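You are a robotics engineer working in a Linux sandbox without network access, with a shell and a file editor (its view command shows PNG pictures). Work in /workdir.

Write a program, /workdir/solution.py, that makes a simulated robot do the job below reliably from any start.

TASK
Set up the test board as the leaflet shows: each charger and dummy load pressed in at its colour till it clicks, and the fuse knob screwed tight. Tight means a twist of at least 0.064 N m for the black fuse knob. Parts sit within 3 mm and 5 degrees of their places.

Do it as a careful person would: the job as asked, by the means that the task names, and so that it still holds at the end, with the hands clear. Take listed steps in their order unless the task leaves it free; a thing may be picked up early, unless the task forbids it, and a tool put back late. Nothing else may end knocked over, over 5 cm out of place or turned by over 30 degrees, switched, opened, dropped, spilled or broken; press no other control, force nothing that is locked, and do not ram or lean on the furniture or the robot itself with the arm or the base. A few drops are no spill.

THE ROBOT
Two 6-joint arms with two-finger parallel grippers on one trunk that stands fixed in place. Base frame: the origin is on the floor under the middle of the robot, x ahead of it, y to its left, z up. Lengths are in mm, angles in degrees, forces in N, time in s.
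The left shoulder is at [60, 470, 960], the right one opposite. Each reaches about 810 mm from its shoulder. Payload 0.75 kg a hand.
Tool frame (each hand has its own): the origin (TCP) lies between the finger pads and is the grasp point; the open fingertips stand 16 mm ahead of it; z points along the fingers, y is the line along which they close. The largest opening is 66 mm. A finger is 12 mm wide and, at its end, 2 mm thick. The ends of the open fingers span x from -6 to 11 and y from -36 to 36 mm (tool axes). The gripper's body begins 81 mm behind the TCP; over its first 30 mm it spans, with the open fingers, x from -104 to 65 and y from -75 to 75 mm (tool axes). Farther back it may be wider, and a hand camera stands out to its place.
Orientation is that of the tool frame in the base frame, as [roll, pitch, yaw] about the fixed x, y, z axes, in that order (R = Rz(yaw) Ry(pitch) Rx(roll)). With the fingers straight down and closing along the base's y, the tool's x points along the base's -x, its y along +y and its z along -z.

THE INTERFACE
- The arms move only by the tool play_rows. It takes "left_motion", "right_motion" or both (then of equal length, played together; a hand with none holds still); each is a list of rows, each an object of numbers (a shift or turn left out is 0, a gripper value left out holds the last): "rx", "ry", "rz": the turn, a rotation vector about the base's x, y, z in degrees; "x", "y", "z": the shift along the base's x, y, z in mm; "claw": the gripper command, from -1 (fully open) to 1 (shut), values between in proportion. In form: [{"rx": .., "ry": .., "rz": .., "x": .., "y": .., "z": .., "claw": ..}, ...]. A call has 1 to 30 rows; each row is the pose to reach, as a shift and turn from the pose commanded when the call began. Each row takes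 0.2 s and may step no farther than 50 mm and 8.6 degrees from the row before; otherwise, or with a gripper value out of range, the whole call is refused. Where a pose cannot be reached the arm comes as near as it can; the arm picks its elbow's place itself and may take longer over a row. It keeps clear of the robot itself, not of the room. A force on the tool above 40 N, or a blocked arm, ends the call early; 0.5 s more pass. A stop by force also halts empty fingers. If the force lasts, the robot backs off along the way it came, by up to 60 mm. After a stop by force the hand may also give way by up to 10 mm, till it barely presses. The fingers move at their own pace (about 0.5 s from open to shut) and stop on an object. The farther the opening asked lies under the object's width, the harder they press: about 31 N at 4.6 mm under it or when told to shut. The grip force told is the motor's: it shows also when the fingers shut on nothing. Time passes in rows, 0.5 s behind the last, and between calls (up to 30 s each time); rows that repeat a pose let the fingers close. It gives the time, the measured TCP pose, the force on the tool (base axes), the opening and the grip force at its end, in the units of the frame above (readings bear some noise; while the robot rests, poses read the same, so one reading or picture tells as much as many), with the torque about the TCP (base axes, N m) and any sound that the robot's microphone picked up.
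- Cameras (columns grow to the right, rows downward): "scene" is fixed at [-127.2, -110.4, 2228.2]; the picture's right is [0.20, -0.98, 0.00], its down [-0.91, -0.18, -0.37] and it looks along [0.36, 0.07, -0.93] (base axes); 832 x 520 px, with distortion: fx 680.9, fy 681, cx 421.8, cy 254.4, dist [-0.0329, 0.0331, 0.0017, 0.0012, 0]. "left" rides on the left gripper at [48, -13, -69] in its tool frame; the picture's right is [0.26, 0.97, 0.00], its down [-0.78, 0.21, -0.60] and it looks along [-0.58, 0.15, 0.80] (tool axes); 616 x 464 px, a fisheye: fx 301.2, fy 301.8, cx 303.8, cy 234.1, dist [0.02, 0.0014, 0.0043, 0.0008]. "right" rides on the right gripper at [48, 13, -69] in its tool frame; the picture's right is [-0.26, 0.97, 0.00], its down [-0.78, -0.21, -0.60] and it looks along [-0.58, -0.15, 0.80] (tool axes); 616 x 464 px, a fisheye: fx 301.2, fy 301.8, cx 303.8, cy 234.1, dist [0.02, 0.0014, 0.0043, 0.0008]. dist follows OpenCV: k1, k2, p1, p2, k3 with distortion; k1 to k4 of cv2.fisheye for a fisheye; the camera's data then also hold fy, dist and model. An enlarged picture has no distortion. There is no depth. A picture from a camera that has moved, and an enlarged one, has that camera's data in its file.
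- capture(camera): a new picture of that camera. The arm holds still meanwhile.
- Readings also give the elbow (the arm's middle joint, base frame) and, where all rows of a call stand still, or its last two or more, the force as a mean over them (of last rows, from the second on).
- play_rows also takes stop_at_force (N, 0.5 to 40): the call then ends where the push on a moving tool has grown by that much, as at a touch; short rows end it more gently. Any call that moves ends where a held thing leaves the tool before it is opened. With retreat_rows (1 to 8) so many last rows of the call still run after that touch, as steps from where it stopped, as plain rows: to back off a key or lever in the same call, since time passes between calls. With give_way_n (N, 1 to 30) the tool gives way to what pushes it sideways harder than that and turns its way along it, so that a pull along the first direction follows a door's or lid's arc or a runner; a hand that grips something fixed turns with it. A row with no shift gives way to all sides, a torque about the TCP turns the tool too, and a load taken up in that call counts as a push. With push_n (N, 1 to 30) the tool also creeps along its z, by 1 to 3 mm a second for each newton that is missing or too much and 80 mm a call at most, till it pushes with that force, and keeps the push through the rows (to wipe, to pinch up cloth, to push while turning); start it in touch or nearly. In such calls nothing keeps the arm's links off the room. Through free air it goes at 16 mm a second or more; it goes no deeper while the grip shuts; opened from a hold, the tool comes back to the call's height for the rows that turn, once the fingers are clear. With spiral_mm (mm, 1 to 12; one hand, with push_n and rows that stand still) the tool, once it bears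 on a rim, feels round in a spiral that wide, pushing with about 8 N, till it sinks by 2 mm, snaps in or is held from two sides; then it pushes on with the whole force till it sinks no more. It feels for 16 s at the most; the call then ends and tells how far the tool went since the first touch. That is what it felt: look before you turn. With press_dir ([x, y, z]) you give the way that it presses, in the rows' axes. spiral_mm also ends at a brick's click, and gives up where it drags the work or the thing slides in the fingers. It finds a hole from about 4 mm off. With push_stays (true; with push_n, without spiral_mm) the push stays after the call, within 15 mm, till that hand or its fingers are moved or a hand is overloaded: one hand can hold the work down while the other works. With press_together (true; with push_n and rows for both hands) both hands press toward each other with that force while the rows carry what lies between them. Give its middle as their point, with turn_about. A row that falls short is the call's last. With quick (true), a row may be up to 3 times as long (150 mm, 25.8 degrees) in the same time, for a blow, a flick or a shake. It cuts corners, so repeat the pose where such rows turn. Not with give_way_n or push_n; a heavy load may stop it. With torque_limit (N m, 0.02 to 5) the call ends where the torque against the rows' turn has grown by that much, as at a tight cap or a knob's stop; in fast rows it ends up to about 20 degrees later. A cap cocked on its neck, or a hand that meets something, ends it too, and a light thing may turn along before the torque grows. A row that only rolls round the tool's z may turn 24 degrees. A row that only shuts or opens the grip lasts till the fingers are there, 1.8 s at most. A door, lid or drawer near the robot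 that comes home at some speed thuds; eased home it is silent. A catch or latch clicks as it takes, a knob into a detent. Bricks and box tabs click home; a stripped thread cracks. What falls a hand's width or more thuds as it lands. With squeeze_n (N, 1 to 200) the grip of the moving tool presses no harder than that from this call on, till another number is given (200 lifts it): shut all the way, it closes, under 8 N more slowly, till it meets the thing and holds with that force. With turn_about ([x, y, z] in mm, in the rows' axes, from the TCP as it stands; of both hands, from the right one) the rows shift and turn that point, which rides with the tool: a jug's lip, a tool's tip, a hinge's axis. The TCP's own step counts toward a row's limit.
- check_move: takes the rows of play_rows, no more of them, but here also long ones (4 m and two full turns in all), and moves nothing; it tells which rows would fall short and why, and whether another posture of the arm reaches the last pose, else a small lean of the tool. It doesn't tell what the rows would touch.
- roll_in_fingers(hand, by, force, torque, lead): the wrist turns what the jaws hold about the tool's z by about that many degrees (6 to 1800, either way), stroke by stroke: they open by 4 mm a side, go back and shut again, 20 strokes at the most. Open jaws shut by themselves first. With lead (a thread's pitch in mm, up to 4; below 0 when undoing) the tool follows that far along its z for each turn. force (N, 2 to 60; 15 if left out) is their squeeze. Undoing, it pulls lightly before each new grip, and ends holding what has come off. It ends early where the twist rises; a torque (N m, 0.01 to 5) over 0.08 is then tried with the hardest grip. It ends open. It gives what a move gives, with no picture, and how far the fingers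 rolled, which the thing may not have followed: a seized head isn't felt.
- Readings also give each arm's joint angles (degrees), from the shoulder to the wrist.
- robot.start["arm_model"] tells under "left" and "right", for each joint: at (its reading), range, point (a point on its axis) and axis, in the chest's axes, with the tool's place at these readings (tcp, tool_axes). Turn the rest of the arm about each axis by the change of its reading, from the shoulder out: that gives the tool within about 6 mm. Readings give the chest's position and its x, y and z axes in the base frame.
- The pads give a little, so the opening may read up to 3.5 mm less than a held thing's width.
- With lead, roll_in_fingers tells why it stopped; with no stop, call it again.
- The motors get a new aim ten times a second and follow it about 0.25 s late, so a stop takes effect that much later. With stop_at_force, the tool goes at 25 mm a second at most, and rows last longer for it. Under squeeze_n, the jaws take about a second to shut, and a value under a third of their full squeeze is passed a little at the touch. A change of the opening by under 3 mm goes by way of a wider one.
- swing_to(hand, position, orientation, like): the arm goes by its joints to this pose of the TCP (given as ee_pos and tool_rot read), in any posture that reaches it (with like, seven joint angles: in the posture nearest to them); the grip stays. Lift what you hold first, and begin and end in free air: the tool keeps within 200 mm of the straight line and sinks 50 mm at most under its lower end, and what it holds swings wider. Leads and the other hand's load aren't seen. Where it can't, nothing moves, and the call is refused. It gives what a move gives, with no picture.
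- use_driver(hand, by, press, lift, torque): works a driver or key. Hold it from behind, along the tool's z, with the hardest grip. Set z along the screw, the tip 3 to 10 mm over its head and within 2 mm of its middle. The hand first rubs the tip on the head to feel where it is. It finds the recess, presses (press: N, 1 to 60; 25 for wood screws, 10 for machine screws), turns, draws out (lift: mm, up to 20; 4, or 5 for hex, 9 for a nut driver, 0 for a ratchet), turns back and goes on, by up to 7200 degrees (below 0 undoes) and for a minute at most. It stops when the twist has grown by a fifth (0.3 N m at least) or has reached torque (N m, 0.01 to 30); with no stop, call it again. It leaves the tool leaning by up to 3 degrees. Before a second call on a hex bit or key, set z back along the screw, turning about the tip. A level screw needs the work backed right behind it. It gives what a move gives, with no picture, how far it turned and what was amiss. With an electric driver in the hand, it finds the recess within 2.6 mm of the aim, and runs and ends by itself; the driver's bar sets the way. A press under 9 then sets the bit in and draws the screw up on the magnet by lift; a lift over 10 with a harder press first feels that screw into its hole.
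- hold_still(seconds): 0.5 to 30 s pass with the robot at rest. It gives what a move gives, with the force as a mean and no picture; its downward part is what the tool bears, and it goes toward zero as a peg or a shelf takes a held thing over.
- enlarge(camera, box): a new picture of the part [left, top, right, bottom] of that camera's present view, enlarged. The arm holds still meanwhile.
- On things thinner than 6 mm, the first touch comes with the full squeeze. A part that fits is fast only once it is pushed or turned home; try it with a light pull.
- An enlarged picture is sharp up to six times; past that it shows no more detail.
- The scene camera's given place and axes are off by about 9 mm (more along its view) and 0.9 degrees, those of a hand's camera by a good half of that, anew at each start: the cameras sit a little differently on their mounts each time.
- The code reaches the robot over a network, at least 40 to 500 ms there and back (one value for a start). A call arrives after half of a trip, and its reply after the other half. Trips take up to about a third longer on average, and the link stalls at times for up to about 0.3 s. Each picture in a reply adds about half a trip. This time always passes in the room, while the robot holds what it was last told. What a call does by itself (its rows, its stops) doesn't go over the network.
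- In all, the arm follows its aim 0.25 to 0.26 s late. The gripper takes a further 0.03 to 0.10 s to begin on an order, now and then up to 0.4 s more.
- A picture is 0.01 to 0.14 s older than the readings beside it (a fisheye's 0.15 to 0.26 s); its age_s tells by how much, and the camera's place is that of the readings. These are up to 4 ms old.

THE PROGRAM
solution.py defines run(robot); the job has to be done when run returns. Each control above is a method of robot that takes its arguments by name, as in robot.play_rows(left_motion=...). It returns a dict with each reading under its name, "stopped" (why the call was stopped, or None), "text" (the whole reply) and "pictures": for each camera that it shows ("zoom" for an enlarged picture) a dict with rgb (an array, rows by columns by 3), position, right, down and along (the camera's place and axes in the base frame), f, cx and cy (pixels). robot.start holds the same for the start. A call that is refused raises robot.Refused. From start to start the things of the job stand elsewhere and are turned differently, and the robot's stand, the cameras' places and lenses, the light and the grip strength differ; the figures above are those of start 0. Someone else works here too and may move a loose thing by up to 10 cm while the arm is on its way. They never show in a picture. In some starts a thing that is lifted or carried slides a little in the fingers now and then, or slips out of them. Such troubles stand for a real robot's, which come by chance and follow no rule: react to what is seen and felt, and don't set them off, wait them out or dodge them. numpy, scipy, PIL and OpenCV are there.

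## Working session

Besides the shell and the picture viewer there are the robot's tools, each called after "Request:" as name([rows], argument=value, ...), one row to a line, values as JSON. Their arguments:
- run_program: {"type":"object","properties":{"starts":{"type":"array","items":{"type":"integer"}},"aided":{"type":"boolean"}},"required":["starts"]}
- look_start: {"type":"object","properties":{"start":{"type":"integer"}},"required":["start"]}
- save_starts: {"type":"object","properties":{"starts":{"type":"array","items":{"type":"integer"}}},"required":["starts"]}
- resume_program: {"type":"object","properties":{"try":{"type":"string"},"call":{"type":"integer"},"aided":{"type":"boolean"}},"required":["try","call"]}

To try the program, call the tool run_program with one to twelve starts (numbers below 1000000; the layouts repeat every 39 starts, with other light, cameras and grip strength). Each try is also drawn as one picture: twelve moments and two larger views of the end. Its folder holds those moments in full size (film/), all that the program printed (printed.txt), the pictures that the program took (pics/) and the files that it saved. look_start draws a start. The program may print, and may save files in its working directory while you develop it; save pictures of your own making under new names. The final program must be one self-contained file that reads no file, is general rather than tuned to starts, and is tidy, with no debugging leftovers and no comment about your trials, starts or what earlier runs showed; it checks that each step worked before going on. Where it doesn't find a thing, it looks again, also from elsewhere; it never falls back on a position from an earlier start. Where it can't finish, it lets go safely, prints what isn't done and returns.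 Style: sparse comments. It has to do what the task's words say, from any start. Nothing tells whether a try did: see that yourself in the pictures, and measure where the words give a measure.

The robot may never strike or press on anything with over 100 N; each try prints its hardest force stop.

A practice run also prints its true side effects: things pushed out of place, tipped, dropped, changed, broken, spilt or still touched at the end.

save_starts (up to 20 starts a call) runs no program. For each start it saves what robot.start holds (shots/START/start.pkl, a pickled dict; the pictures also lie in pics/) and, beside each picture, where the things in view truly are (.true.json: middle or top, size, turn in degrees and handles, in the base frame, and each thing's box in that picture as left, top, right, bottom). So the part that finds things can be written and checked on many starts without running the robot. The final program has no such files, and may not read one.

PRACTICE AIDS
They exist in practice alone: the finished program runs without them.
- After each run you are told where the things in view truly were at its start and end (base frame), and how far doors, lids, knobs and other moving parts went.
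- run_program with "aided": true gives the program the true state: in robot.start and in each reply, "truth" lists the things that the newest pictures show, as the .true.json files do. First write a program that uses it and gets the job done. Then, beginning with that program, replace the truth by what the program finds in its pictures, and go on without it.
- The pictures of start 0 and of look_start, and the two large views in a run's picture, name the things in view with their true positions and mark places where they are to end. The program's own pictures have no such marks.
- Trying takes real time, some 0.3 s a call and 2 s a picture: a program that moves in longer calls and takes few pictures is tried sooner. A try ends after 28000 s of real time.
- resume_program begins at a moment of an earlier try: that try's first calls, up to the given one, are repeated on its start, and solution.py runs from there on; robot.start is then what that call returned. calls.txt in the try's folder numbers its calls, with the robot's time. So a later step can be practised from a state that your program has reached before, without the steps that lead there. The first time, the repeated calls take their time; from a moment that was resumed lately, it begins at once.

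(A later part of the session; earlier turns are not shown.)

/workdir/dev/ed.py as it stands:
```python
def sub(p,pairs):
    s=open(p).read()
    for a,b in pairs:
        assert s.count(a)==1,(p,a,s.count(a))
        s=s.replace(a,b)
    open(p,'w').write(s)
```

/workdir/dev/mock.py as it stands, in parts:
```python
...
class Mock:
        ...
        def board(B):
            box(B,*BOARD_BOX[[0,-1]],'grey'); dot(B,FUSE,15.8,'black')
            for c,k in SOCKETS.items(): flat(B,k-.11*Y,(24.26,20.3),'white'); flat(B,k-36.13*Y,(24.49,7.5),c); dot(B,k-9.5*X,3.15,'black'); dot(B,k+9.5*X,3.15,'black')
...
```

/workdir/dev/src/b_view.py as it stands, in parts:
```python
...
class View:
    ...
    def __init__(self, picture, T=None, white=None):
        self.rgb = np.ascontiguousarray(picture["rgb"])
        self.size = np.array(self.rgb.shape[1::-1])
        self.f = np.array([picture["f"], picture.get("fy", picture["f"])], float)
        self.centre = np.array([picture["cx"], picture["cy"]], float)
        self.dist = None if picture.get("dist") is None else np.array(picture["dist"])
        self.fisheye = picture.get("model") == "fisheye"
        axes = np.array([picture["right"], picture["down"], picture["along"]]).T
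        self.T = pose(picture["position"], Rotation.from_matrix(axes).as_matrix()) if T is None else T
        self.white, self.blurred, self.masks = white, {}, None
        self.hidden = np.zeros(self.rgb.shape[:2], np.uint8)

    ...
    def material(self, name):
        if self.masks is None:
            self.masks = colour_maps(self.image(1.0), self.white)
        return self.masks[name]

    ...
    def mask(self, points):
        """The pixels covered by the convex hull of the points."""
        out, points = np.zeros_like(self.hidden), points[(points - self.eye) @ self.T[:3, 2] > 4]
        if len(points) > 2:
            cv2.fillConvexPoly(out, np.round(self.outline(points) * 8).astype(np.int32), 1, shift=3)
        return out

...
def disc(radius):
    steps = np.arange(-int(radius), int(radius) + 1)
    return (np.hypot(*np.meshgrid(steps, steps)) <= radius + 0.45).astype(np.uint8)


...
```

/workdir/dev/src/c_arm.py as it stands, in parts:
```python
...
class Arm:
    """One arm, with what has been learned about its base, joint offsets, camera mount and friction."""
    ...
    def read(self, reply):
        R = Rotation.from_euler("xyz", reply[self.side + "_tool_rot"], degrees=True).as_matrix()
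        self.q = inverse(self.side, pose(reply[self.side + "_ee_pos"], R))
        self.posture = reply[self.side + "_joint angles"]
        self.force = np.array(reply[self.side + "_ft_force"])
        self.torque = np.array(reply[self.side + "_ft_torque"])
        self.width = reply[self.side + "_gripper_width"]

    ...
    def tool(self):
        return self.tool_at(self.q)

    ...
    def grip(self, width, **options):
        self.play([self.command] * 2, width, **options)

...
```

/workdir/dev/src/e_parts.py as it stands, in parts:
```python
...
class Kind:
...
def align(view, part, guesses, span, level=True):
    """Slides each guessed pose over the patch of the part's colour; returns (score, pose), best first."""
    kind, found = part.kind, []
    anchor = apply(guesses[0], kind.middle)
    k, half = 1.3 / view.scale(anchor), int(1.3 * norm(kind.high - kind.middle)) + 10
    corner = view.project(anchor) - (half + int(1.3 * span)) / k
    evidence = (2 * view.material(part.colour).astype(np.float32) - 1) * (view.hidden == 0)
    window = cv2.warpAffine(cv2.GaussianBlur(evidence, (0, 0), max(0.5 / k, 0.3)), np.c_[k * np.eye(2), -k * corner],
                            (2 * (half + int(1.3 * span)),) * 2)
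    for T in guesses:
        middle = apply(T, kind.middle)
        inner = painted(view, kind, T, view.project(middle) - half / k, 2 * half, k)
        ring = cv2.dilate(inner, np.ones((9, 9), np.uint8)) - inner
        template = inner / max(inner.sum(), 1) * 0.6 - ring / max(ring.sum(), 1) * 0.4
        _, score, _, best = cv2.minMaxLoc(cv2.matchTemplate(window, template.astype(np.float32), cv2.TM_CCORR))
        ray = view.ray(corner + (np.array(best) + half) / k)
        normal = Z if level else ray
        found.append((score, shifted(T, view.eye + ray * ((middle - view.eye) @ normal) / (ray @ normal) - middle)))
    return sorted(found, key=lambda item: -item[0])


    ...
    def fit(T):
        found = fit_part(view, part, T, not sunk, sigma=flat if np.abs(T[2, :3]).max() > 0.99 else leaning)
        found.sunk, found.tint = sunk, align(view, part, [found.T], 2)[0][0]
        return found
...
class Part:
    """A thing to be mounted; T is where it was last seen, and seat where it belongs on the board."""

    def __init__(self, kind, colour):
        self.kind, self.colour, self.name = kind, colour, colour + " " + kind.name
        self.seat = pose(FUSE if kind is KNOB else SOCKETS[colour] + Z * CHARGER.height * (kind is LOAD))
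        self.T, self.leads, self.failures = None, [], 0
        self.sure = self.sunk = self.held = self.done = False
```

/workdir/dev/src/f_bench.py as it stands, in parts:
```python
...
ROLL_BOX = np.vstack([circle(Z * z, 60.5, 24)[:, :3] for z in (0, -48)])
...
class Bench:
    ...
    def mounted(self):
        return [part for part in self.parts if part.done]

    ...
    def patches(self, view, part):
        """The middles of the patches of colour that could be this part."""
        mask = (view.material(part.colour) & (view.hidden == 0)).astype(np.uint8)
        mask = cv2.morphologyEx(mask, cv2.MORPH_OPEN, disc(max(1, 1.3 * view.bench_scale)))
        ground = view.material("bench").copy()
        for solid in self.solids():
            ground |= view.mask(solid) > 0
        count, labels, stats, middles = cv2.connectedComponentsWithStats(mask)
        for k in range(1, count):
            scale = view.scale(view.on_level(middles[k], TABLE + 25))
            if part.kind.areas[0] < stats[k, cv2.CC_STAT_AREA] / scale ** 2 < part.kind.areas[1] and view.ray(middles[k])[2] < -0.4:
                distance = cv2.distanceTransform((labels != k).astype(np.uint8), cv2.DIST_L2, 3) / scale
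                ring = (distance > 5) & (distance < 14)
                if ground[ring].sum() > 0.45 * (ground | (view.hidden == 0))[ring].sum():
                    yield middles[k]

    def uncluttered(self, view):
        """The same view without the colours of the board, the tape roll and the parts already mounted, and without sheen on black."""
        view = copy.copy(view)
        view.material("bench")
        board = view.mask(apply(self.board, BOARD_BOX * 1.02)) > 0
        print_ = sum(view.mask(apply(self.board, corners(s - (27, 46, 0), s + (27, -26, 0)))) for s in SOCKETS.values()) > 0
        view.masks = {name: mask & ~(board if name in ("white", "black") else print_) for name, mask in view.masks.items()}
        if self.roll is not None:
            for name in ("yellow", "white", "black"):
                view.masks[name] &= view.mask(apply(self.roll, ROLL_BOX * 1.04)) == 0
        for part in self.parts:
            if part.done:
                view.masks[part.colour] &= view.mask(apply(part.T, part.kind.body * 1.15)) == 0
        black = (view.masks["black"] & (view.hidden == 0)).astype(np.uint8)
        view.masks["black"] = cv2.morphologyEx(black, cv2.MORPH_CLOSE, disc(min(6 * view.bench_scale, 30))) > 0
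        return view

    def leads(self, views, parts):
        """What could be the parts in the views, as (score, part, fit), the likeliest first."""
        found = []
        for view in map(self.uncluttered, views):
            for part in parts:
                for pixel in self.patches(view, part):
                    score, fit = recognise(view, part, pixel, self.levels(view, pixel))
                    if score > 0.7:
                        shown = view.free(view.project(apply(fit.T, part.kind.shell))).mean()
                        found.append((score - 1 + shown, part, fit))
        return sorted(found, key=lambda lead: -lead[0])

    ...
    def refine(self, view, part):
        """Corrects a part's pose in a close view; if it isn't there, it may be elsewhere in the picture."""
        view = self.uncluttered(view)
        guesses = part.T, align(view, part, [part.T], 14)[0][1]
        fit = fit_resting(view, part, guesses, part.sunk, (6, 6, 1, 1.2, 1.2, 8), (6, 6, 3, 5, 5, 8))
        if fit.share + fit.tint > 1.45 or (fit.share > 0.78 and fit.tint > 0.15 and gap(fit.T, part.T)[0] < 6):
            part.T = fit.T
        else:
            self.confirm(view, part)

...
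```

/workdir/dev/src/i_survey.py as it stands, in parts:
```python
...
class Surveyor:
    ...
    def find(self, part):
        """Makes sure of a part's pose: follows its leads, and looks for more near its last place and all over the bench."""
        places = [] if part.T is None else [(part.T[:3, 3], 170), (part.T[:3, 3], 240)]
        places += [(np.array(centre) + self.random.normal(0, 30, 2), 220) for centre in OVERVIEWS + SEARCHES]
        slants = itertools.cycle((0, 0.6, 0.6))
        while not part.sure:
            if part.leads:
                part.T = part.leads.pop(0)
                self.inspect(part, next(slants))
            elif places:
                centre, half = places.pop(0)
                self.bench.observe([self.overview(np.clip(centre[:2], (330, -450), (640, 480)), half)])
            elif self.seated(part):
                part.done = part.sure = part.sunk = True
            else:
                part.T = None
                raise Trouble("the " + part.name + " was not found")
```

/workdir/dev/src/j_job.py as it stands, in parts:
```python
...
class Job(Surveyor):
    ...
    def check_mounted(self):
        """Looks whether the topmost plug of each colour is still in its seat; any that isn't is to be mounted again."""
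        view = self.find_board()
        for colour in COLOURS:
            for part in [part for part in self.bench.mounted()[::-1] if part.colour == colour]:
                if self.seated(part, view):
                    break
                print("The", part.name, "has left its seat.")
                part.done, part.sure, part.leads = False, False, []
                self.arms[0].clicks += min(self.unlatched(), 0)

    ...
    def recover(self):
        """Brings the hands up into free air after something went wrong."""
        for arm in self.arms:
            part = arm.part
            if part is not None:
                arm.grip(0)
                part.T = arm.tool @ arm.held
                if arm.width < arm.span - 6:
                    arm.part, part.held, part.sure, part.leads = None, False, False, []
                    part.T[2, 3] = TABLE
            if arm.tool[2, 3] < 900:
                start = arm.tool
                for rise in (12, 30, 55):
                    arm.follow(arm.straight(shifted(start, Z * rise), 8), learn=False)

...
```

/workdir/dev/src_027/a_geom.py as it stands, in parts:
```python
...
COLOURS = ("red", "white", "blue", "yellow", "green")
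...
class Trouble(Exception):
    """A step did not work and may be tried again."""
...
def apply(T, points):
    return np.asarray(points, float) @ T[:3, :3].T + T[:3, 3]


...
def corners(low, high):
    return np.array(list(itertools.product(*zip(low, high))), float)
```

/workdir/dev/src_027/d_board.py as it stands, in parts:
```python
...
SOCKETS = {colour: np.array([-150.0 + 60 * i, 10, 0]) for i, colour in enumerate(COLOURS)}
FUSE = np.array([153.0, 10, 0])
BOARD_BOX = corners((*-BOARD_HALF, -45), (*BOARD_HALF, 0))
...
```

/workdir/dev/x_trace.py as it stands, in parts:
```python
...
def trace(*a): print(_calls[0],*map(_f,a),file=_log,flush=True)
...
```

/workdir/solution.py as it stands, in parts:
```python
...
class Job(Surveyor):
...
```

View /workdir/v/a.png

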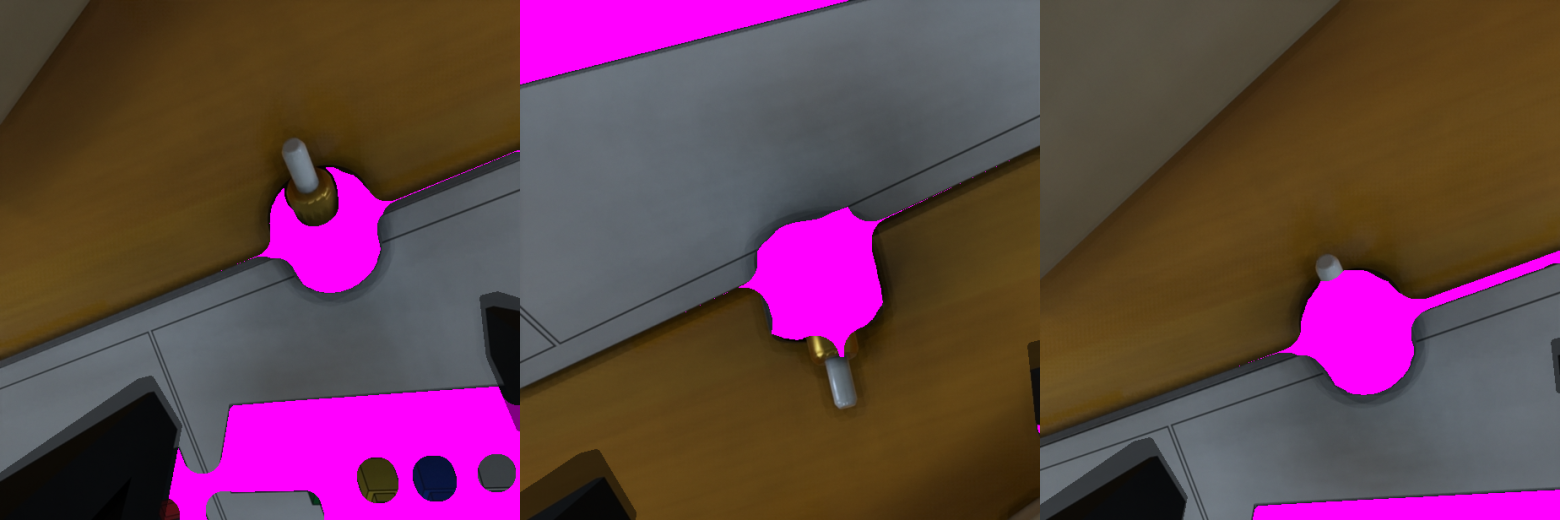

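```bash
cd /workdir/dev; PYTHONPATH=. python3 - <<'E'
from ed import sub
s=open('src/f_bench.py').read(); i=s.index('    def uncluttered('); j=s.index('    def leads(')
s=s[:i]+'''    def uncluttered(self, view):
        """The same view without the colours of the board, the tape roll and the parts already mounted, and without sheen on black."""
        def cover(places, low, high):
            return sum(view.mask(apply(self.board, corners(place + low, place + high))) for place in places) > 0
        view, sockets = copy.copy(view), SOCKETS.values()
        view.material("bench")
        view.ignored = dict.fromkeys(COLOURS + ("black",), cover(sockets, (-27, -46, 0), (27, -26, 0)))
        for name, own in (("white", cover(sockets, (-26, -22, 0), (26, 22, 0))), ("black", cover([FUSE], (-18, -18, 0), (18, 18, 0)))):
            astray = any(part.astray and part.colour == name and not part.done for part in self.parts)
            view.ignored[name] = view.ignored[name] | (own if astray else view.mask(apply(self.board, BOARD_BOX * 1.02)) > 0)
        if self.roll is not None:
            for name in ("yellow", "white", "black"):
                view.ignored[name] = view.ignored[name] | (view.mask(apply(self.roll, ROLL_BOX * 1.04)) > 0)
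        for part in self.mounted():
            view.ignored[part.colour] = view.ignored[part.colour] | (view.mask(apply(part.T, part.kind.body * 1.15)) > 0)
        view.masks = {name: mask & ~view.ignored.get(name, np.False_) for name, mask in view.masks.items()}
        black = (view.masks["black"] & (view.hidden == 0)).astype(np.uint8)
        view.masks["black"] = cv2.morphologyEx(black, cv2.MORPH_CLOSE, disc(min(6 * view.bench_scale, 30))) > 0
        return view

'''+s[j:]
open('src/f_bench.py','w').write(s)
sub('src/f_bench.py',[('''        ground = view.material("bench").copy()
''','''        ground = view.material("bench") | (view.material("white") | view.material("grey")) & part.astray
'''),("fit.share > 0.78 and fit.tint","fit.share > 0.7 and fit.tint")])
sub('src/b_view.py',[("self.white, self.blurred, self.masks = white, {}, None","self.white, self.blurred, self.masks, self.ignored = white, {}, None, {}")])
sub('src/e_parts.py',[("""    evidence = (2 * view.material(part.colour).astype(np.float32) - 1) * (view.hidden == 0)
""","""    evidence = np.where(view.material(part.colour), 1, view.ignored.get(part.colour, 0) * part.astray - 1).astype(np.float32) * (view.hidden == 0)
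"""),("""    \"\"\"A thing to be mounted; T is where it was last seen, and seat where it belongs on the board.\"\"\"
""","""    \"\"\"A thing to be mounted; T is where it was last seen, and seat where it belongs on the board.

    One that is astray may lie anywhere, even on the board or on the leaflet.\"\"\"
"""),("self.sure = self.sunk = self.held = self.done = False","self.sure = self.sunk = self.held = self.done = self.astray = False")])
sub('src/i_survey.py',[("                part.T = None\n","                part.T, part.astray = None, True\n")])
sub('src/j_job.py',[("""                    arm.part, part.held, part.sure, part.leads = None, False, False, []
""","""                    arm.part, part.held, part.sure, part.astray, part.leads = None, False, False, True, []
"""),("part.done, part.sure, part.leads = False, False, []","part.done, part.sure, part.astray, part.leads = False, False, True, []")])
E
cat m_all.sh; sed -n 1,200p m_oracle.py 2>/dev/null | head -120; ls
```

```text
#!/bin/bash
# m_all.sh ARGS : two mock processes
cd /workdir/dev; export OMP_NUM_THREADS=1 OPENBLAS_NUM_THREADS=1
echo "$@" | tr ' ' '\n' | xargs -P 2 -n 1 python3 m_run.py 2>&1 | sed "s/, 'The board is set up.': 1//; s/{'The board is set up.': 1}//" > /tmp/mk/all.txt; sort -n /tmp/mk/all.txt | cut -c1-330
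base0.py
build.sh
cache_g0.npy
cache_g1.npy
cache_g10.npy
cache_g11.npy
cache_g12.npy
cache_g13.npy
cache_g14.npy
cache_g15.npy
cache_g16.npy
cache_g17.npy
cache_g18.npy
cache_g19.npy
cache_g2.npy
cache_g20.npy
cache_g21.npy
cache_g22.npy
cache_g23.npy
cache_g24.npy
cache_g25.npy
cache_g26.npy
cache_g27.npy
cache_g28.npy
cache_g29.npy
cache_g3.npy
cache_g30.npy
cache_g31.npy
cache_g32.npy
cache_g33.npy
cache_g34.npy
cache_g35.npy
cache_g36.npy
cache_g37.npy
cache_g38.npy
cache_g4.npy
cache_g5.npy
cache_g6.npy
cache_g7.npy
cache_g8.npy
cache_g9.npy
cal2.pkl
ds.py
e1.py
e10.py
e11.py
e12.py
e13.py
e14.py
e15.py
e16.py
e17.py
e2.py
e3.py
e30.py
e30a.py
e30j.py
e33.py
e4.py
e40.py
e41.py
e5.py
e50.py
e6.py
e7.py
e8.py
e9.py
ed.py
kin0.py
lay.py
lib.py
m_all.sh
m_run.py
mk50.py
mock.py
o1.txt
o2.txt
oracle.py
out.sh
picsheet.py
prof.py
reach.py
selfc.pkl
show.py
sol_024.py
src
src_024
src_027
t1.py
t10.py
t11.py
t12.py
t13.py
t14.py
t15.py
t16.py
t17.py
t18.py
t19.py
t2.py
t20.py
t21.py
t22.py
t23.py
t24.py
t25.py
t26.py
t27.py
t28.py
t29.py
t3.py
t30.py
t31.py
t32.py
t33.py
t34.py
t35.py
t36.py
t4.py
t40.py
t41.py
t42.py
t43.py
t44.py
t4b.py
t5.py
t50.py
t51.py
t52.py
t53.py
t54.py
t55.py
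t6.py
t60.py
t61.py
t62.py
t63.py
t64.py
t65.py
t66.py
t7.py
t70.py
t71.py
t72.py
t73.py
t74.py
t75.py
t8.py
t80.py
t81.py
t82.py
t83.py
t84.py
t85.py
t86.py
t9.py
t90.py
t91.py
t92.py
t93.py
t94.py
t95.py
top.py
viz.py
x_common.py
x_log.py
x_res.py
x_trace.py
```

```bash
cd /workdir/dev; PYTHONPATH=. python3 - <<'E'
from ed import sub
sub('src/i_survey.py',[("                part.T, part.astray = None, True\n","                part.T, part.astray, part.failures = None, True, part.failures + 2\n")])
E
cat > x_drop.py <<'E'

_drops={}
def _drop(arm,how):
    if arm.part is not None and _drops.get(arm.part.name)==how:
        del _drops[arm.part.name]
        trace('DROP',arm.part.name,how,(arm.tool@arm.held)[:3,3]); print('test drop',arm.part.name,how)
        arm.grip(min(arm.span+10,66)); arm.grip(0)
        raise Trouble('the arm was stopped: test drop')
_ins=Job.insert
def _i(self,arm): _drop(arm,'lift'); return _ins(self,arm)
Job.insert=_i
_plug=Job.plug_in
def _pl(self,arm,seat,entry): _drop(arm,'vantage'); return _plug(self,arm,seat,entry)
Job.plug_in=_pl
_go=Arm.go
def _g(self,path,**k):
    if self.part is not None and _drops.get(self.part.name)=='travel' and len(path)>9:
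        _go(self,path[:int(len(path)*0.6)],**k); _drop(self,'travel')
    return _go(self,path,**k)
Arm.go=_g
_settle=Arm.settle
def _s(self,*a,**k): _drop(self,'hover'); return _settle(self,*a,**k)
Arm.settle=_s
_run=run
def run(robot):
    r=np.random.default_rng(int(abs(robot.start['left_ee_pos'][0])*10))
    others=['red','blue','yellow','green']
    _drops['white charger' if r.random()<0.6 else 'white load']=r.choice(['vantage','vantage','hover'])
    _drops['black knob']=r.choice(['vantage','travel','lift'])
    _drops[r.choice(others)+' charger']=r.choice(['vantage','travel','lift','hover'])
    _drops[r.choice(others)+' load']=r.choice(['vantage','travel','lift','hover'])
    print(_drops); _run(robot)
E
./m_all.sh 22 23:d200 ; ./build.sh "x_trace.py x_drop.py"
```

```text
22 OK  cpu 38 t 723 pics 47 tows 1 grips 13 {'black knob': 2} {'black knob could not be lined up': 3}
23:d200 OK  cpu 45 t 688 pics 52 tows 1 grips 15  
2212 ../solution.py
```

Request:
run_program(starts=[217,218,219,222,223,225])

```text
start 217: the program ran to its end; ended at 2468 s after 891 calls; force stops 0; side effects: none; picture: runs/045_start217/film.png
truly, at the start (base frame, mm): test board middle [449.0, 91.0, 772.0], turned -175.0 degrees; red charger middle [499.0, 273.0, 788.0], turned -95.0 degrees; red dummy load middle [434.0, -300.0, 792.0], turned -80.0 degrees; white charger middle [440.0, 347.0, 788.0], turned -95.0 degrees; white dummy load middle [552.0, -210.0, 792.0], turned -80.0 degrees; blue charger middle [660.0, 222.0, 762.0], turned -76.0 degrees; blue dummy load middle [422.0, -233.0, 792.0], turned -80.0 degrees; yellow charger middle [505.0, 341.0, 788.0], turned -95.0 degrees; yellow dummy load middle [499.0, -288.0, 792.0], turned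 -80.0 degrees; green charger middle [434.0, 279.0, 788.0], turned -95.0 degrees; green dummy load middle [487.0, -221.0, 792.0], turned -80.0 degrees; black fuse knob middle [629.0, -253.0, 768.0], turned -14.0 degrees; charger block middle [502.0, 307.0, 763.0], turned -95.0 degrees; load block middle [493.0, -255.0, 763.0], turned -80.0 degrees; packing tape roll middle [620.0, 507.0, 774.0], turned -108.0 degrees; full spare tape roll middle [310.0, 800.0, 984.0], turned -90.0 degrees
truly, at the end (base frame, mm): test board middle [393.0, -24.0, 772.0], turned -153.0 degrees; red charger middle [531.0, 34.0, 807.0], turned -153.0 degrees; red dummy load middle [531.0, 34.0, 855.0], turned -153.0 degrees; white charger middle [402.0, -147.0, 762.0], turned 150.0 degrees; white dummy load middle [552.0, -210.0, 792.0], turned -80.0 degrees; blue charger middle [424.0, -20.0, 808.0], turned 27.0 degrees; blue dummy load middle [424.0, -20.0, 855.0], turned 26.0 degrees; yellow charger middle [461.0, -81.0, 762.0], turned 115.0 degrees; yellow dummy load middle [499.0, -288.0, 792.0], turned -80.0 degrees; green charger middle [316.0, -73.0, 808.0], turned -153.0 degrees; green dummy load middle [316.0, -73.0, 855.0], turned -153.0 degrees; black fuse knob middle [260.0, -101.0, 795.0], turned -7.0 degrees; full spare tape roll middle [310.0, 800.0, 984.0], turned -90.0 degrees
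truly, parts that move: gashed adapter box lid turns from 0 (shut) to 170 (open) degrees: -0 at the start, -0 to -0 on the way, -0 at the end; free end of the full spare tape roll turns from -10 (shut) to 178 (open) degrees: 0 at the start, 0 to 0 on the way, 0 at the end; twelve volt two amp adapter box lid turns from 0 (shut) to 170 (open) degrees: -0 at the start, -0 to -0 on the way, -0 at the end; flat adapter box lid turns from 0 (shut) to 170 (open) degrees: -0 at the start, -0 to -0 on the way, -0 at the end; long box lid turns from 0 (shut) to 170 (open) degrees: -0 at the start, -0 to -0 on the way, -0 at the end; small flat box lid turns from 0 (shut) to 170 (open) degrees: -0 at the start, -0 to -0 on the way, -0 at the end
{'white charger': np.str_('vantage'), 'black knob': np.str_('lift'), 'yellow charger': np.str_('hover'), 'blue load': np.str_('lift')}
test drop white charger vantage
Trying again: the arm was stopped: test drop
Trying again: the white charger was not found
Trying again: the white charger was not found
Trying again: the white charger was not found
Trying again: there is no place to look from
Trying again: the white charger was not found
test drop yellow charger hover
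Trying again: the arm was stopped: test drop
Trying again: the yellow charger was not found
Trying again: the yellow charger was not found
Trying again: the yellow charger was not found
Trying again: the yellow charger was not found
test drop blue load lift
Trying again: the arm was stopped: test drop
Trying again: the black knob is no longer where it was
test drop black knob lift
Trying again: the arm was stopped: test drop
The red load has left its seat.
Not done: the white charger is not mounted, the yellow charger is not mounted, the white load is not mounted, the yellow load is not mounted

start 218: the program ran to its end; ended at 2409 s after 782 calls; force stops 0; side effects: none; picture: runs/045_start218/film.png
truly, at the start (base frame, mm): test board middle [521.0, 22.0, 772.0], turned 28.0 degrees; red charger middle [560.0, 266.0, 788.0], turned -90.0 degrees; red dummy load middle [523.0, -352.0, 792.0], turned -59.0 degrees; white charger middle [392.0, 288.0, 762.0], turned 104.0 degrees; white dummy load middle [601.0, -226.0, 792.0], turned -59.0 degrees; blue charger middle [618.0, 184.0, 762.0], turned -167.0 degrees; blue dummy load middle [488.0, -294.0, 792.0], turned -59.0 degrees; yellow charger middle [515.0, 469.0, 762.0], turned 70.0 degrees; yellow dummy load middle [580.0, -318.0, 792.0], turned -59.0 degrees; green charger middle [474.0, 198.0, 762.0], turned 79.0 degrees; green dummy load middle [545.0, -260.0, 792.0], turned -59.0 degrees; black fuse knob middle [636.0, -284.0, 775.0], turned -59.0 degrees; charger block middle [560.0, 300.0, 763.0], turned -90.0 degrees; load block middle [562.0, -289.0, 763.0], turned -59.0 degrees
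truly, at the end (base frame, mm): test board middle [377.0, -185.0, 772.0], turned 52.0 degrees; red charger middle [277.0, -297.0, 808.0], turned -128.0 degrees; red dummy load middle [278.0, -297.0, 855.0], turned -128.0 degrees; white charger middle [322.0, -230.0, 807.0], turned -128.0 degrees; white dummy load middle [601.0, -226.0, 792.0], turned -59.0 degrees; blue charger middle [351.0, -202.0, 808.0], turned -128.0 degrees; blue dummy load middle [351.0, -202.0, 855.0], turned -128.0 degrees; yellow charger middle [388.0, -155.0, 808.0], turned -128.0 degrees; yellow dummy load middle [388.0, -155.0, 855.0], turned -128.0 degrees; green charger middle [425.0, -108.0, 808.0], turned 52.0 degrees; green dummy load middle [425.0, -108.0, 855.0], turned -128.0 degrees; black fuse knob middle [445.0, -158.0, 808.0], turned -70.0 degrees; free end of the full spare tape roll middle [374.0, 690.0, 984.0], turned to 0.0 degrees (shut -10.0, open 178.0); full spare tape roll middle [360.0, 750.0, 984.0], turned -90.0 degrees
truly, parts that move: free end of the full spare tape roll turns from -10 (shut) to 178 (open) degrees: 0 at the start, 0 to 0 on the way, 0 at the end; gashed adapter box lid turns from 0 (shut) to 170 (open) degrees: -0 at the start, -0 to -0 on the way, -0 at the end; flat adapter box lid turns from 0 (shut) to 170 (open) degrees: -0 at the start, -0 to -0 on the way, -0 at the end; long box lid turns from 0 (shut) to 170 (open) degrees: -0 at the start, -0 to -0 on the way, -0 at the end; small flat box lid turns from 0 (shut) to 170 (open) degrees: -0 at the start, -0 to -0 on the way, -0 at the end; free end of the packing tape roll turns from -10 (shut) to 178 (open) degrees: 0 at the start, 0 to 0 on the way, 0 at the end
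{'white charger': np.str_('vantage'), 'black knob': np.str_('vantage'), 'blue charger': np.str_('travel'), 'red load': np.str_('lift')}
test drop white charger vantage
Trying again: the arm was stopped: test drop
Trying again: there is no place to look from
Trying again: the white charger was not found
Trying again: there is no place to look from
Trying again: there is no place to look from
Trying again: there is no place to look from
Trying again: there is no place to look from
Trying again: there is no place to look from
Trying again: there is no place to look from
Trying again: there is no place to look from
test drop blue charger travel
Trying again: the arm was stopped: test drop
test drop red load lift
Trying again: the arm was stopped: test drop
test drop black knob vantage
Trying again: the arm was stopped: test drop
Trying again: there is no place to look from
Trying again: there is no place to look from
Trying again: there is no place to look from
Trying again: there is no place to look from
Trying again: there is no place to look from
Trying again: there is no place to look from
Trying again: there is no place to look from
Trying again: there is no place to look from
Trying again: there is no place to look from
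Trying again: there is no place to look from
Trying again: there is no place to look from
Not done: the white charger is not mounted, the white load is not mounted, the black knob is not mounted, the knob is not tight

start 219: the program ran to its end; ended at 1937 s after 812 calls; force stops 0; side effects: none; picture: runs/045_start219/film.png
truly, at the start (base frame, mm): test board middle [445.0, -26.0, 772.0], turned -143.0 degrees; red charger middle [547.0, 196.0, 762.0], turned 97.0 degrees; red dummy load middle [455.0, -381.0, 792.0], turned -59.0 degrees; white charger middle [429.0, 365.0, 788.0], turned -91.0 degrees; white dummy load middle [534.0, -255.0, 792.0], turned -59.0 degrees; blue charger middle [674.0, 292.0, 762.0], turned -170.0 degrees; blue dummy load middle [421.0, -323.0, 792.0], turned -59.0 degrees; yellow charger middle [495.0, 364.0, 788.0], turned -91.0 degrees; yellow dummy load middle [512.0, -347.0, 792.0], turned -59.0 degrees; green charger middle [454.0, 194.0, 762.0], turned 117.0 degrees; green dummy load middle [477.0, -289.0, 792.0], turned -59.0 degrees; black fuse knob middle [569.0, -314.0, 775.0], turned -59.0 degrees; load block middle [495.0, -318.0, 763.0], turned -59.0 degrees; charger block middle [495.0, 330.0, 763.0], turned -91.0 degrees
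truly, at the end (base frame, mm): test board middle [458.0, -54.0, 772.0], turned -153.0 degrees; red charger middle [596.0, 6.0, 808.0], turned 27.0 degrees; red dummy load middle [596.0, 6.0, 855.0], turned -153.0 degrees; white charger middle [542.0, -22.0, 807.0], turned -153.0 degrees; white dummy load middle [523.0, -33.0, 850.0], turned -153.0 degrees; blue charger middle [489.0, -49.0, 807.0], turned 27.0 degrees; blue dummy load middle [489.0, -49.0, 855.0], turned 27.0 degrees; yellow charger middle [436.0, -76.0, 808.0], turned -153.0 degrees; yellow dummy load middle [436.0, -76.0, 855.0], turned 27.0 degrees; green charger middle [383.0, -104.0, 808.0], turned 27.0 degrees; green dummy load middle [383.0, -104.0, 855.0], turned -151.0 degrees; black fuse knob middle [334.0, -131.0, 813.0], turned -133.0 degrees; free end of the full spare tape roll middle [324.0, 690.0, 984.0], turned to 0.0 degrees (shut -10.0, open 178.0); full spare tape roll middle [310.0, 750.0, 984.0], turned -90.0 degrees; charger block middle [495.0, 330.0, 763.0], turned -91.0 degrees; load block middle [494.0, -318.0, 763.0], turned -60.0 degrees
truly, parts that move: free end of the full spare tape roll turns from -10 (shut) to 178 (open) degrees: 0 at the start, 0 to 0 on the way, 0 at the end; gashed adapter box lid turns from 0 (shut) to 170 (open) degrees: -0 at the start, -0 to -0 on the way, -0 at the end; flat adapter box lid turns from 0 (shut) to 170 (open) degrees: -0 at the start, -0 to -0 on the way, -0 at the end; long box lid turns from 0 (shut) to 170 (open) degrees: -0 at the start, -0 to -0 on the way, -0 at the end; small flat box lid turns from 0 (shut) to 170 (open) degrees: -0 at the start, -0 to -0 on the way, -0 at the end; free end of the packing tape roll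 turns from -10 (shut) to 178 (open) degrees: 0 at the start, 0 to 0 on the way, 0 at the end; twelve volt two amp adapter box lid turns from 0 (shut) to 170 (open) degrees: -0 at the start, -0 to -0 on the way, -0 at the end
{'white load': np.str_('vantage'), 'black knob': np.str_('lift'), 'blue charger': np.str_('lift'), 'green load': np.str_('lift')}
test drop blue charger lift
Trying again: the arm was stopped: test drop
test drop green load lift
Trying again: the arm was stopped: test drop
test drop white load vantage
Trying again: the arm was stopped: test drop
Trying again: the white load was not found
Trying again: the white load was not found
Trying again: the white load was not found
Trying again: the white load was not found
test drop black knob lift
Trying again: the arm was stopped: test drop
Trying again: the knob did not get tight
Trying again: the knob was not seen in its holder
Trying again: the knob was not seen in its holder
Trying again: the knob was not seen in its holder
Trying again: the knob was not seen in its holder
Trying again: the knob was not seen in its holder
Trying again: the knob was not seen in its holder
Trying again: the knob was not seen in its holder
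Trying again: the knob was not seen in its holder
Trying again: the knob was not seen in its holder
Trying again: the knob was not seen in its holder
Not done: the white load is not mounted, the knob is not tight

start 222: the program ran to its end; ended at 1239 s after 560 calls; force stops 0; side effects: none; picture: runs/045_start222/film.png
truly, at the start (base frame, mm): test board middle [494.0, 92.0, 772.0], turned 147.0 degrees; red charger middle [509.0, 301.0, 788.0], turned -89.0 degrees; red dummy load middle [426.0, -330.0, 792.0], turned -74.0 degrees; white charger middle [365.0, 430.0, 762.0], turned -91.0 degrees; white dummy load middle [535.0, -229.0, 792.0], turned -74.0 degrees; blue charger middle [694.0, 294.0, 768.0], turned -174.0 degrees; blue dummy load middle [408.0, -265.0, 792.0], turned -74.0 degrees; yellow charger middle [473.0, 485.0, 762.0], turned 178.0 degrees; yellow dummy load middle [490.0, -312.0, 792.0], turned -74.0 degrees; green charger middle [443.0, 300.0, 788.0], turned -89.0 degrees; green dummy load middle [471.0, -247.0, 792.0], turned -74.0 degrees; black fuse knob middle [553.0, -294.0, 775.0], turned -74.0 degrees; load block middle [480.0, -280.0, 763.0], turned -74.0 degrees; charger block middle [508.0, 335.0, 763.0], turned -89.0 degrees
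truly, at the end (base frame, mm): test board middle [415.0, 91.0, 772.0], turned 157.0 degrees; red charger middle [549.0, 22.0, 808.0], turned 157.0 degrees; red dummy load middle [549.0, 22.0, 855.0], turned 156.0 degrees; white charger middle [494.0, 46.0, 808.0], turned -23.0 degrees; white dummy load middle [495.0, 46.0, 855.0], turned -22.0 degrees; blue charger middle [439.0, 70.0, 808.0], turned 157.0 degrees; blue dummy load middle [439.0, 70.0, 855.0], turned -23.0 degrees; yellow charger middle [384.0, 93.0, 808.0], turned -23.0 degrees; yellow dummy load middle [363.0, 109.0, 850.0], turned 155.0 degrees; green charger middle [329.0, 117.0, 808.0], turned -23.0 degrees; green dummy load middle [329.0, 117.0, 855.0], turned -23.0 degrees; black fuse knob middle [271.0, 141.0, 799.0], turned -162.0 degrees; free end of the full spare tape roll middle [324.0, 739.0, 984.0], turned to 0.0 degrees (shut -10.0, open 178.0); full spare tape roll middle [310.0, 800.0, 984.0], turned -90.0 degrees; twelve volt two amp adapter box middle [100.0, 810.0, 984.0], turned -87.0 degrees; charger block middle [508.0, 335.0, 763.0], turned -89.0 degrees
truly, parts that move: free end of the full spare tape roll turns from -10 (shut) to 178 (open) degrees: 0 at the start, 0 to 0 on the way, 0 at the end; twelve volt two amp adapter box lid turns from 0 (shut) to 170 (open) degrees: -0 at the start, -0 to -0 on the way, -0 at the end; gashed adapter box lid turns from 0 (shut) to 170 (open) degrees: -0 at the start, -0 to -0 on the way, -0 at the end; flat adapter box lid turns from 0 (shut) to 170 (open) degrees: -0 at the start, -0 to -0 on the way, -0 at the end; long box lid turns from 0 (shut) to 170 (open) degrees: -0 at the start, -0 to -0 on the way, -0 at the end; small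 flat box lid turns from 0 (shut) to 170 (open) degrees: -0 at the start, -0 to -0 on the way, -0 at the end; free end of the packing tape roll turns from -10 (shut) to 178 (open) degrees: 0 at the start, 0 to 0 on the way, 0 at the end
{'white load': np.str_('vantage'), 'black knob': np.str_('vantage'), 'blue charger': np.str_('lift'), 'yellow load': np.str_('vantage')}
test drop blue charger lift
Trying again: the arm was stopped: test drop
test drop yellow load vantage
Trying again: the arm was stopped: test drop
Trying again: there is no place to look from
Trying again: there is no place to look from
Trying again: there is no place to look from
Trying again: there is no place to look from
Trying again: there is no place to look from
Trying again: there is no place to look from
Trying again: there is no place to look from
Trying again: there is no place to look from
Trying again: there is no place to look from
Trying again: there is no place to look from
Trying again: there is no place to look from
test drop white load vantage
Trying again: the arm was stopped: test drop
test drop black knob vantage
Trying again: the arm was stopped: test drop
Trying again: there is no place to look from
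Trying again: there is no place to look from
Trying again: there is no place to look from
Trying again: there is no place to look from
Trying again: there is no place to look from
Trying again: there is no place to look from
Trying again: there is no place to look from
Trying again: there is no place to look from
Trying again: there is no place to look from
Trying again: there is no place to look from
Trying again: there is no place to look from
Not done: the yellow load is not mounted, the black knob is not mounted, the knob is not tight

start 223: the program ran to its end; ended at 1172 s after 511 calls; force stops 0; side effects: none; picture: runs/045_start223/film.png
truly, at the start (base frame, mm): test board middle [569.0, 16.0, 772.0], turned -144.0 degrees; red charger middle [558.0, 263.0, 788.0], turned -91.0 degrees; red dummy load middle [486.0, -296.0, 792.0], turned -84.0 degrees; white charger middle [486.0, 454.0, 762.0], turned 101.0 degrees; white dummy load middle [611.0, -215.0, 792.0], turned -84.0 degrees; blue charger middle [624.0, 261.0, 788.0], turned -91.0 degrees; blue dummy load middle [479.0, -228.0, 792.0], turned -84.0 degrees; yellow charger middle [527.0, 398.0, 762.0], turned 104.0 degrees; yellow dummy load middle [552.0, -289.0, 792.0], turned -84.0 degrees; green charger middle [492.0, 264.0, 788.0], turned -91.0 degrees; green dummy load middle [545.0, -221.0, 792.0], turned -84.0 degrees; black fuse knob middle [618.0, -283.0, 775.0], turned -84.0 degrees; charger block middle [559.0, 297.0, 763.0], turned -91.0 degrees; load block middle [549.0, -255.0, 763.0], turned -84.0 degrees; packing tape roll middle [672.0, 498.0, 774.0], turned -102.0 degrees
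truly, at the end (base frame, mm): test board middle [410.0, 161.0, 772.0], turned 159.0 degrees; red charger middle [547.0, 97.0, 808.0], turned -21.0 degrees; red dummy load middle [547.0, 97.0, 855.0], turned -20.0 degrees; white charger middle [487.0, 100.0, 807.0], turned -14.0 degrees; white dummy load middle [609.0, -215.0, 792.0], turned -84.0 degrees; blue charger middle [435.0, 141.0, 808.0], turned -21.0 degrees; blue dummy load middle [435.0, 141.0, 855.0], turned -21.0 degrees; yellow charger middle [379.0, 162.0, 808.0], turned 159.0 degrees; yellow dummy load middle [379.0, 162.0, 855.0], turned -20.0 degrees; green charger middle [323.0, 184.0, 808.0], turned 159.0 degrees; green dummy load middle [323.0, 184.0, 855.0], turned -21.0 degrees; black fuse knob middle [264.0, 206.0, 795.0], turned -133.0 degrees
truly, parts that move: gashed adapter box lid turns from 0 (shut) to 170 (open) degrees: -0 at the start, -0 to -0 on the way, -0 at the end; flat adapter box lid turns from 0 (shut) to 170 (open) degrees: -0 at the start, -0 to -0 on the way, -0 at the end; small flat box lid turns from 0 (shut) to 170 (open) degrees: -0 at the start, -0 to -0 on the way, -0 at the end; long box lid turns from 0 (shut) to 170 (open) degrees: -0 at the start, -0 to -0 on the way, -0 at the end; free end of the packing tape roll turns from -10 (shut) to 178 (open) degrees: 0 at the start, 0 to 0 on the way, 0 at the end; free end of the full spare tape roll turns from -10 (shut) to 178 (open) degrees: 0 at the start, 0 to 0 on the way, 0 at the end
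{'white charger': np.str_('vantage'), 'black knob': np.str_('lift'), 'blue charger': np.str_('vantage'), 'blue load': np.str_('lift')}
test drop blue charger vantage
Trying again: the arm was stopped: test drop
Trying again: the arm was stopped: stopped in row 8 (left hand): the held thing left the tool; the commanded pose is now the measured one
test drop white charger vantage
Trying again: the arm was stopped: test drop
Trying again: there is no place to look from
Trying again: there is no place to look from
Trying again: there is no place to look from
Trying again: there is no place to look from
Trying again: there is no place to look from
Trying again: there is no place to look from
Trying again: there is no place to look from
Trying again: there is no place to look from
Trying again: there is no way to mount the white charger
Trying again: there is no way to mount the white charger
test drop blue load lift
Trying again: the arm was stopped: test drop
test drop black knob lift
Trying again: the arm was stopped: test drop
Not done: the white charger is not mounted, the white load is not mounted

start 225: the program ran to its end; ended at 1816 s after 678 calls; force stops 0; side effects: none; picture: runs/045_start225/film.png
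truly, at the start (base frame, mm): test board middle [523.0, -5.0, 772.0], turned -87.0 degrees; red charger middle [547.0, 263.0, 788.0], turned -89.0 degrees; red dummy load middle [439.0, -383.0, 792.0], turned -81.0 degrees; white charger middle [497.0, 408.0, 762.0], turned -5.0 degrees; white dummy load middle [559.0, -296.0, 792.0], turned -81.0 degrees; blue charger middle [706.0, 264.0, 762.0], turned 144.0 degrees; blue dummy load middle [429.0, -316.0, 792.0], turned -81.0 degrees; yellow charger middle [517.0, 456.0, 762.0], turned -97.0 degrees; yellow dummy load middle [504.0, -373.0, 792.0], turned -81.0 degrees; green charger middle [481.0, 262.0, 788.0], turned -89.0 degrees; green dummy load middle [494.0, -306.0, 792.0], turned -81.0 degrees; black fuse knob middle [682.0, -324.0, 769.0], turned -143.0 degrees; charger block middle [547.0, 297.0, 763.0], turned -89.0 degrees
truly, at the end (base frame, mm): test board middle [428.0, 9.0, 772.0], turned -58.0 degrees; red charger middle [357.0, 142.0, 808.0], turned -58.0 degrees; red dummy load middle [357.0, 142.0, 855.0], turned 122.0 degrees; white charger middle [389.0, 91.0, 808.0], turned -58.0 degrees; white dummy load middle [389.0, 91.0, 855.0], turned -58.0 degrees; blue charger middle [420.0, 40.0, 808.0], turned 122.0 degrees; blue dummy load middle [420.0, 40.0, 855.0], turned -58.0 degrees; yellow charger middle [452.0, -11.0, 808.0], turned 122.0 degrees; yellow dummy load middle [452.0, -11.0, 855.0], turned -58.0 degrees; green charger middle [483.0, -62.0, 808.0], turned 122.0 degrees; green dummy load middle [483.0, -62.0, 855.0], turned -58.0 degrees; black fuse knob middle [516.0, -116.0, 795.0], turned -61.0 degrees; free end of the full spare tape roll middle [374.0, 689.0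, 984.0], turned to 0.0 degrees (shut -10.0, open 178.0); twelve volt two amp adapter box lid middle [150.0, 764.0, 1008.0], turned to -0.0 degrees (shut 0.0, open 170.0); twelve volt two amp adapter box middle [150.0, 760.0, 984.0], turned -87.0 degrees; full spare tape roll middle [360.0, 750.0, 984.0], turned -90.0 degrees
truly, parts that move: free end of the full spare tape roll turns from -10 (shut) to 178 (open) degrees: 0 at the start, 0 to 0 on the way, 0 at the end; twelve volt two amp adapter box lid turns from 0 (shut) to 170 (open) degrees: -0 at the start, -0 to -0 on the way, -0 at the end; gashed adapter box lid turns from 0 (shut) to 170 (open) degrees: -0 at the start, -0 to -0 on the way, -0 at the end; flat adapter box lid turns from 0 (shut) to 170 (open) degrees: -0 at the start, -0 to -0 on the way, -0 at the end; long box lid turns from 0 (shut) to 170 (open) degrees: -0 at the start, -0 to -0 on the way, -0 at the end; small flat box lid turns from 0 (shut) to 170 (open) degrees: -0 at the start, -0 to -0 on the way, -0 at the end; free end of the packing tape roll turns from -10 (shut) to 178 (open) degrees: 0 at the start, 0 to 0 on the way, 0 at the end
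{'white charger': np.str_('vantage'), 'black knob': np.str_('lift'), 'green charger': np.str_('vantage'), 'red load': np.str_('lift')}
test drop green charger vantage
Trying again: the arm was stopped: test drop
test drop white charger vantage
Trying again: the arm was stopped: test drop
Trying again: there is no place to look from
Trying again: there is no place to look from
Trying again: there is no place to look from
Trying again: there is no place to look from
Trying again: there is no place to look from
Trying again: there is no place to look from
Trying again: there is no place to look from
Trying again: there is no place to look from
Trying again: there is no place to look from
test drop red load lift
Trying again: the arm was stopped: test drop
Trying again: the arm was stopped: right hand out of reach, approached as far as the arm can
Trying again: the arm was stopped: right hand out of reach, approached as far as the arm can
test drop black knob lift
Trying again: the arm was stopped: test drop
The board is set up.
```

```bash
cd /workdir
for s in 217 218 219 222 223 225; do echo == $s; grep -E "DROP|TROUBLE|refined.*False|SOUND.*(pop|thud)|STOP|SHORT" runs/045_start$s/trace.txt | cut -c1-130 | awk '{k=$0; sub(/^[0-9]+ /,"",k); if(k==p){n++} else {if(n) print "   x" n " more, last " lt; n=0; print}; p=k; lt=$1} END{if(n) print "   x" n " more, last " lt}'; done
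```

```text
== 217
303 DROP white charger vantage [453.26 3.51 836.95]
306 TROUBLE the arm was stopped: test drop
508 TROUBLE the white charger was not found
   x2 more, last 769
868 TROUBLE there is no place to look from
1038 TROUBLE the white charger was not found
1066 DROP yellow charger hover [382.9 -37.31 816.41]
1069 TROUBLE the arm was stopped: test drop
1230 TROUBLE the yellow charger was not found
   x3 more, last 1669
1920 DROP blue load lift [ 430.92 -222.19 826.34]
1923 TROUBLE the arm was stopped: test drop
2016 refined black knob False (0.00 0.00)
2016 TROUBLE the black knob is no longer where it was
2046 DROP black knob lift [ 632.59 -243.08 821.56]
2048 TROUBLE the arm was stopped: test drop
== 218
277 DROP white charger vantage [424.01 12.84 832.49]
282 TROUBLE the arm was stopped: test drop
442 TROUBLE there is no place to look from
672 TROUBLE the white charger was not found
711 TROUBLE there is no place to look from
   x6 more, last 1595
1716 DROP blue charger travel [524.89 195.19 829.74]
1717 SOUND ['heard: thud']
1719 TROUBLE the arm was stopped: test drop
2006 DROP red load lift [ 528.13 -347.12 830.06]
2009 TROUBLE the arm was stopped: test drop
2084 DROP black knob vantage [464.45 -49.9 837. ]
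2089 TROUBLE the arm was stopped: test drop
2128 TROUBLE there is no place to look from
   x10 more, last 2389
== 219
502 DROP blue charger lift [292.25 240.45 816.38]
505 TROUBLE the arm was stopped: test drop
625 DROP green load lift [ 482.88 -289.3 829.79]
628 TROUBLE the arm was stopped: test drop
708 DROP white load vantage [546.53 -23.01 871.93]
711 TROUBLE the arm was stopped: test drop
949 TROUBLE the white load was not found
   x3 more, last 1517
1659 DROP black knob lift [ 574.08 -313.69 832.01]
1662 TROUBLE the arm was stopped: test drop
1820 TROUBLE the knob did not get tight
1830 TROUBLE the knob was not seen in its holder
   x9 more, last 1909
== 222
531 DROP blue charger lift [294.68 259.24 823.33]
534 TROUBLE the arm was stopped: test drop
733 DROP yellow load vantage [383.09 91.79 867.81]
737 TROUBLE the arm was stopped: test drop
801 TROUBLE there is no place to look from
   x10 more, last 931
991 DROP white load vantage [495.01 43.53 869.89]
994 TROUBLE the arm was stopped: test drop
1126 DROP black knob vantage [268.03 140.61 836.4 ]
1130 TROUBLE the arm was stopped: test drop
1176 TROUBLE there is no place to look from
   x10 more, last 1225
== 223
318 DROP blue charger vantage [443.92 155.99 838.1 ]
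322 TROUBLE the arm was stopped: test drop
433 STOP stopped in row 8 (left hand): the held thing left the tool; the commanded pose is now the measured one
433 SHORT []
433 TROUBLE the arm was stopped: stopped in row 8 (left hand): the held thing left the tool; the commanded pose is now the measure
475 DROP white charger vantage [497.91 136.68 836.51]
478 TROUBLE the arm was stopped: test drop
567 TROUBLE there is no place to look from
   x7 more, last 690
809 TROUBLE there is no way to mount the white charger
   x1 more, last 814
836 DROP blue load lift [ 480.96 -230.39 828.21]
838 TROUBLE the arm was stopped: test drop
1023 DROP black knob lift [ 615.45 -287.44 830.65]
1025 TROUBLE the arm was stopped: test drop
== 225
293 DROP green charger vantage [480.28 -72.34 838.61]
296 TROUBLE the arm was stopped: test drop
406 DROP white charger vantage [402.35 91.84 834.02]
410 TROUBLE the arm was stopped: test drop
453 TROUBLE there is no place to look from
   x8 more, last 779
1537 DROP red load lift [ 452.25 -382.67 828.9 ]
1540 TROUBLE the arm was stopped: test drop
1569 SHORT ['right hand out of reach, approached as far as the arm can: row 7 (row 7: joint 5 at its end (1 is at the shoulder); s
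1569 TROUBLE the arm was stopped: right hand out of reach, approached as far as the arm can
1580 SHORT ['right hand out of reach, approached as far as the arm can: row 5 (row 5: the arm is stretched; short by 19.0 mm and 6
1580 TROUBLE the arm was stopped: right hand out of reach, approached as far as the arm can
1624 DROP black knob lift [ 693.94 -324.97 820.1 ]
1627 TROUBLE the arm was stopped: test drop
```

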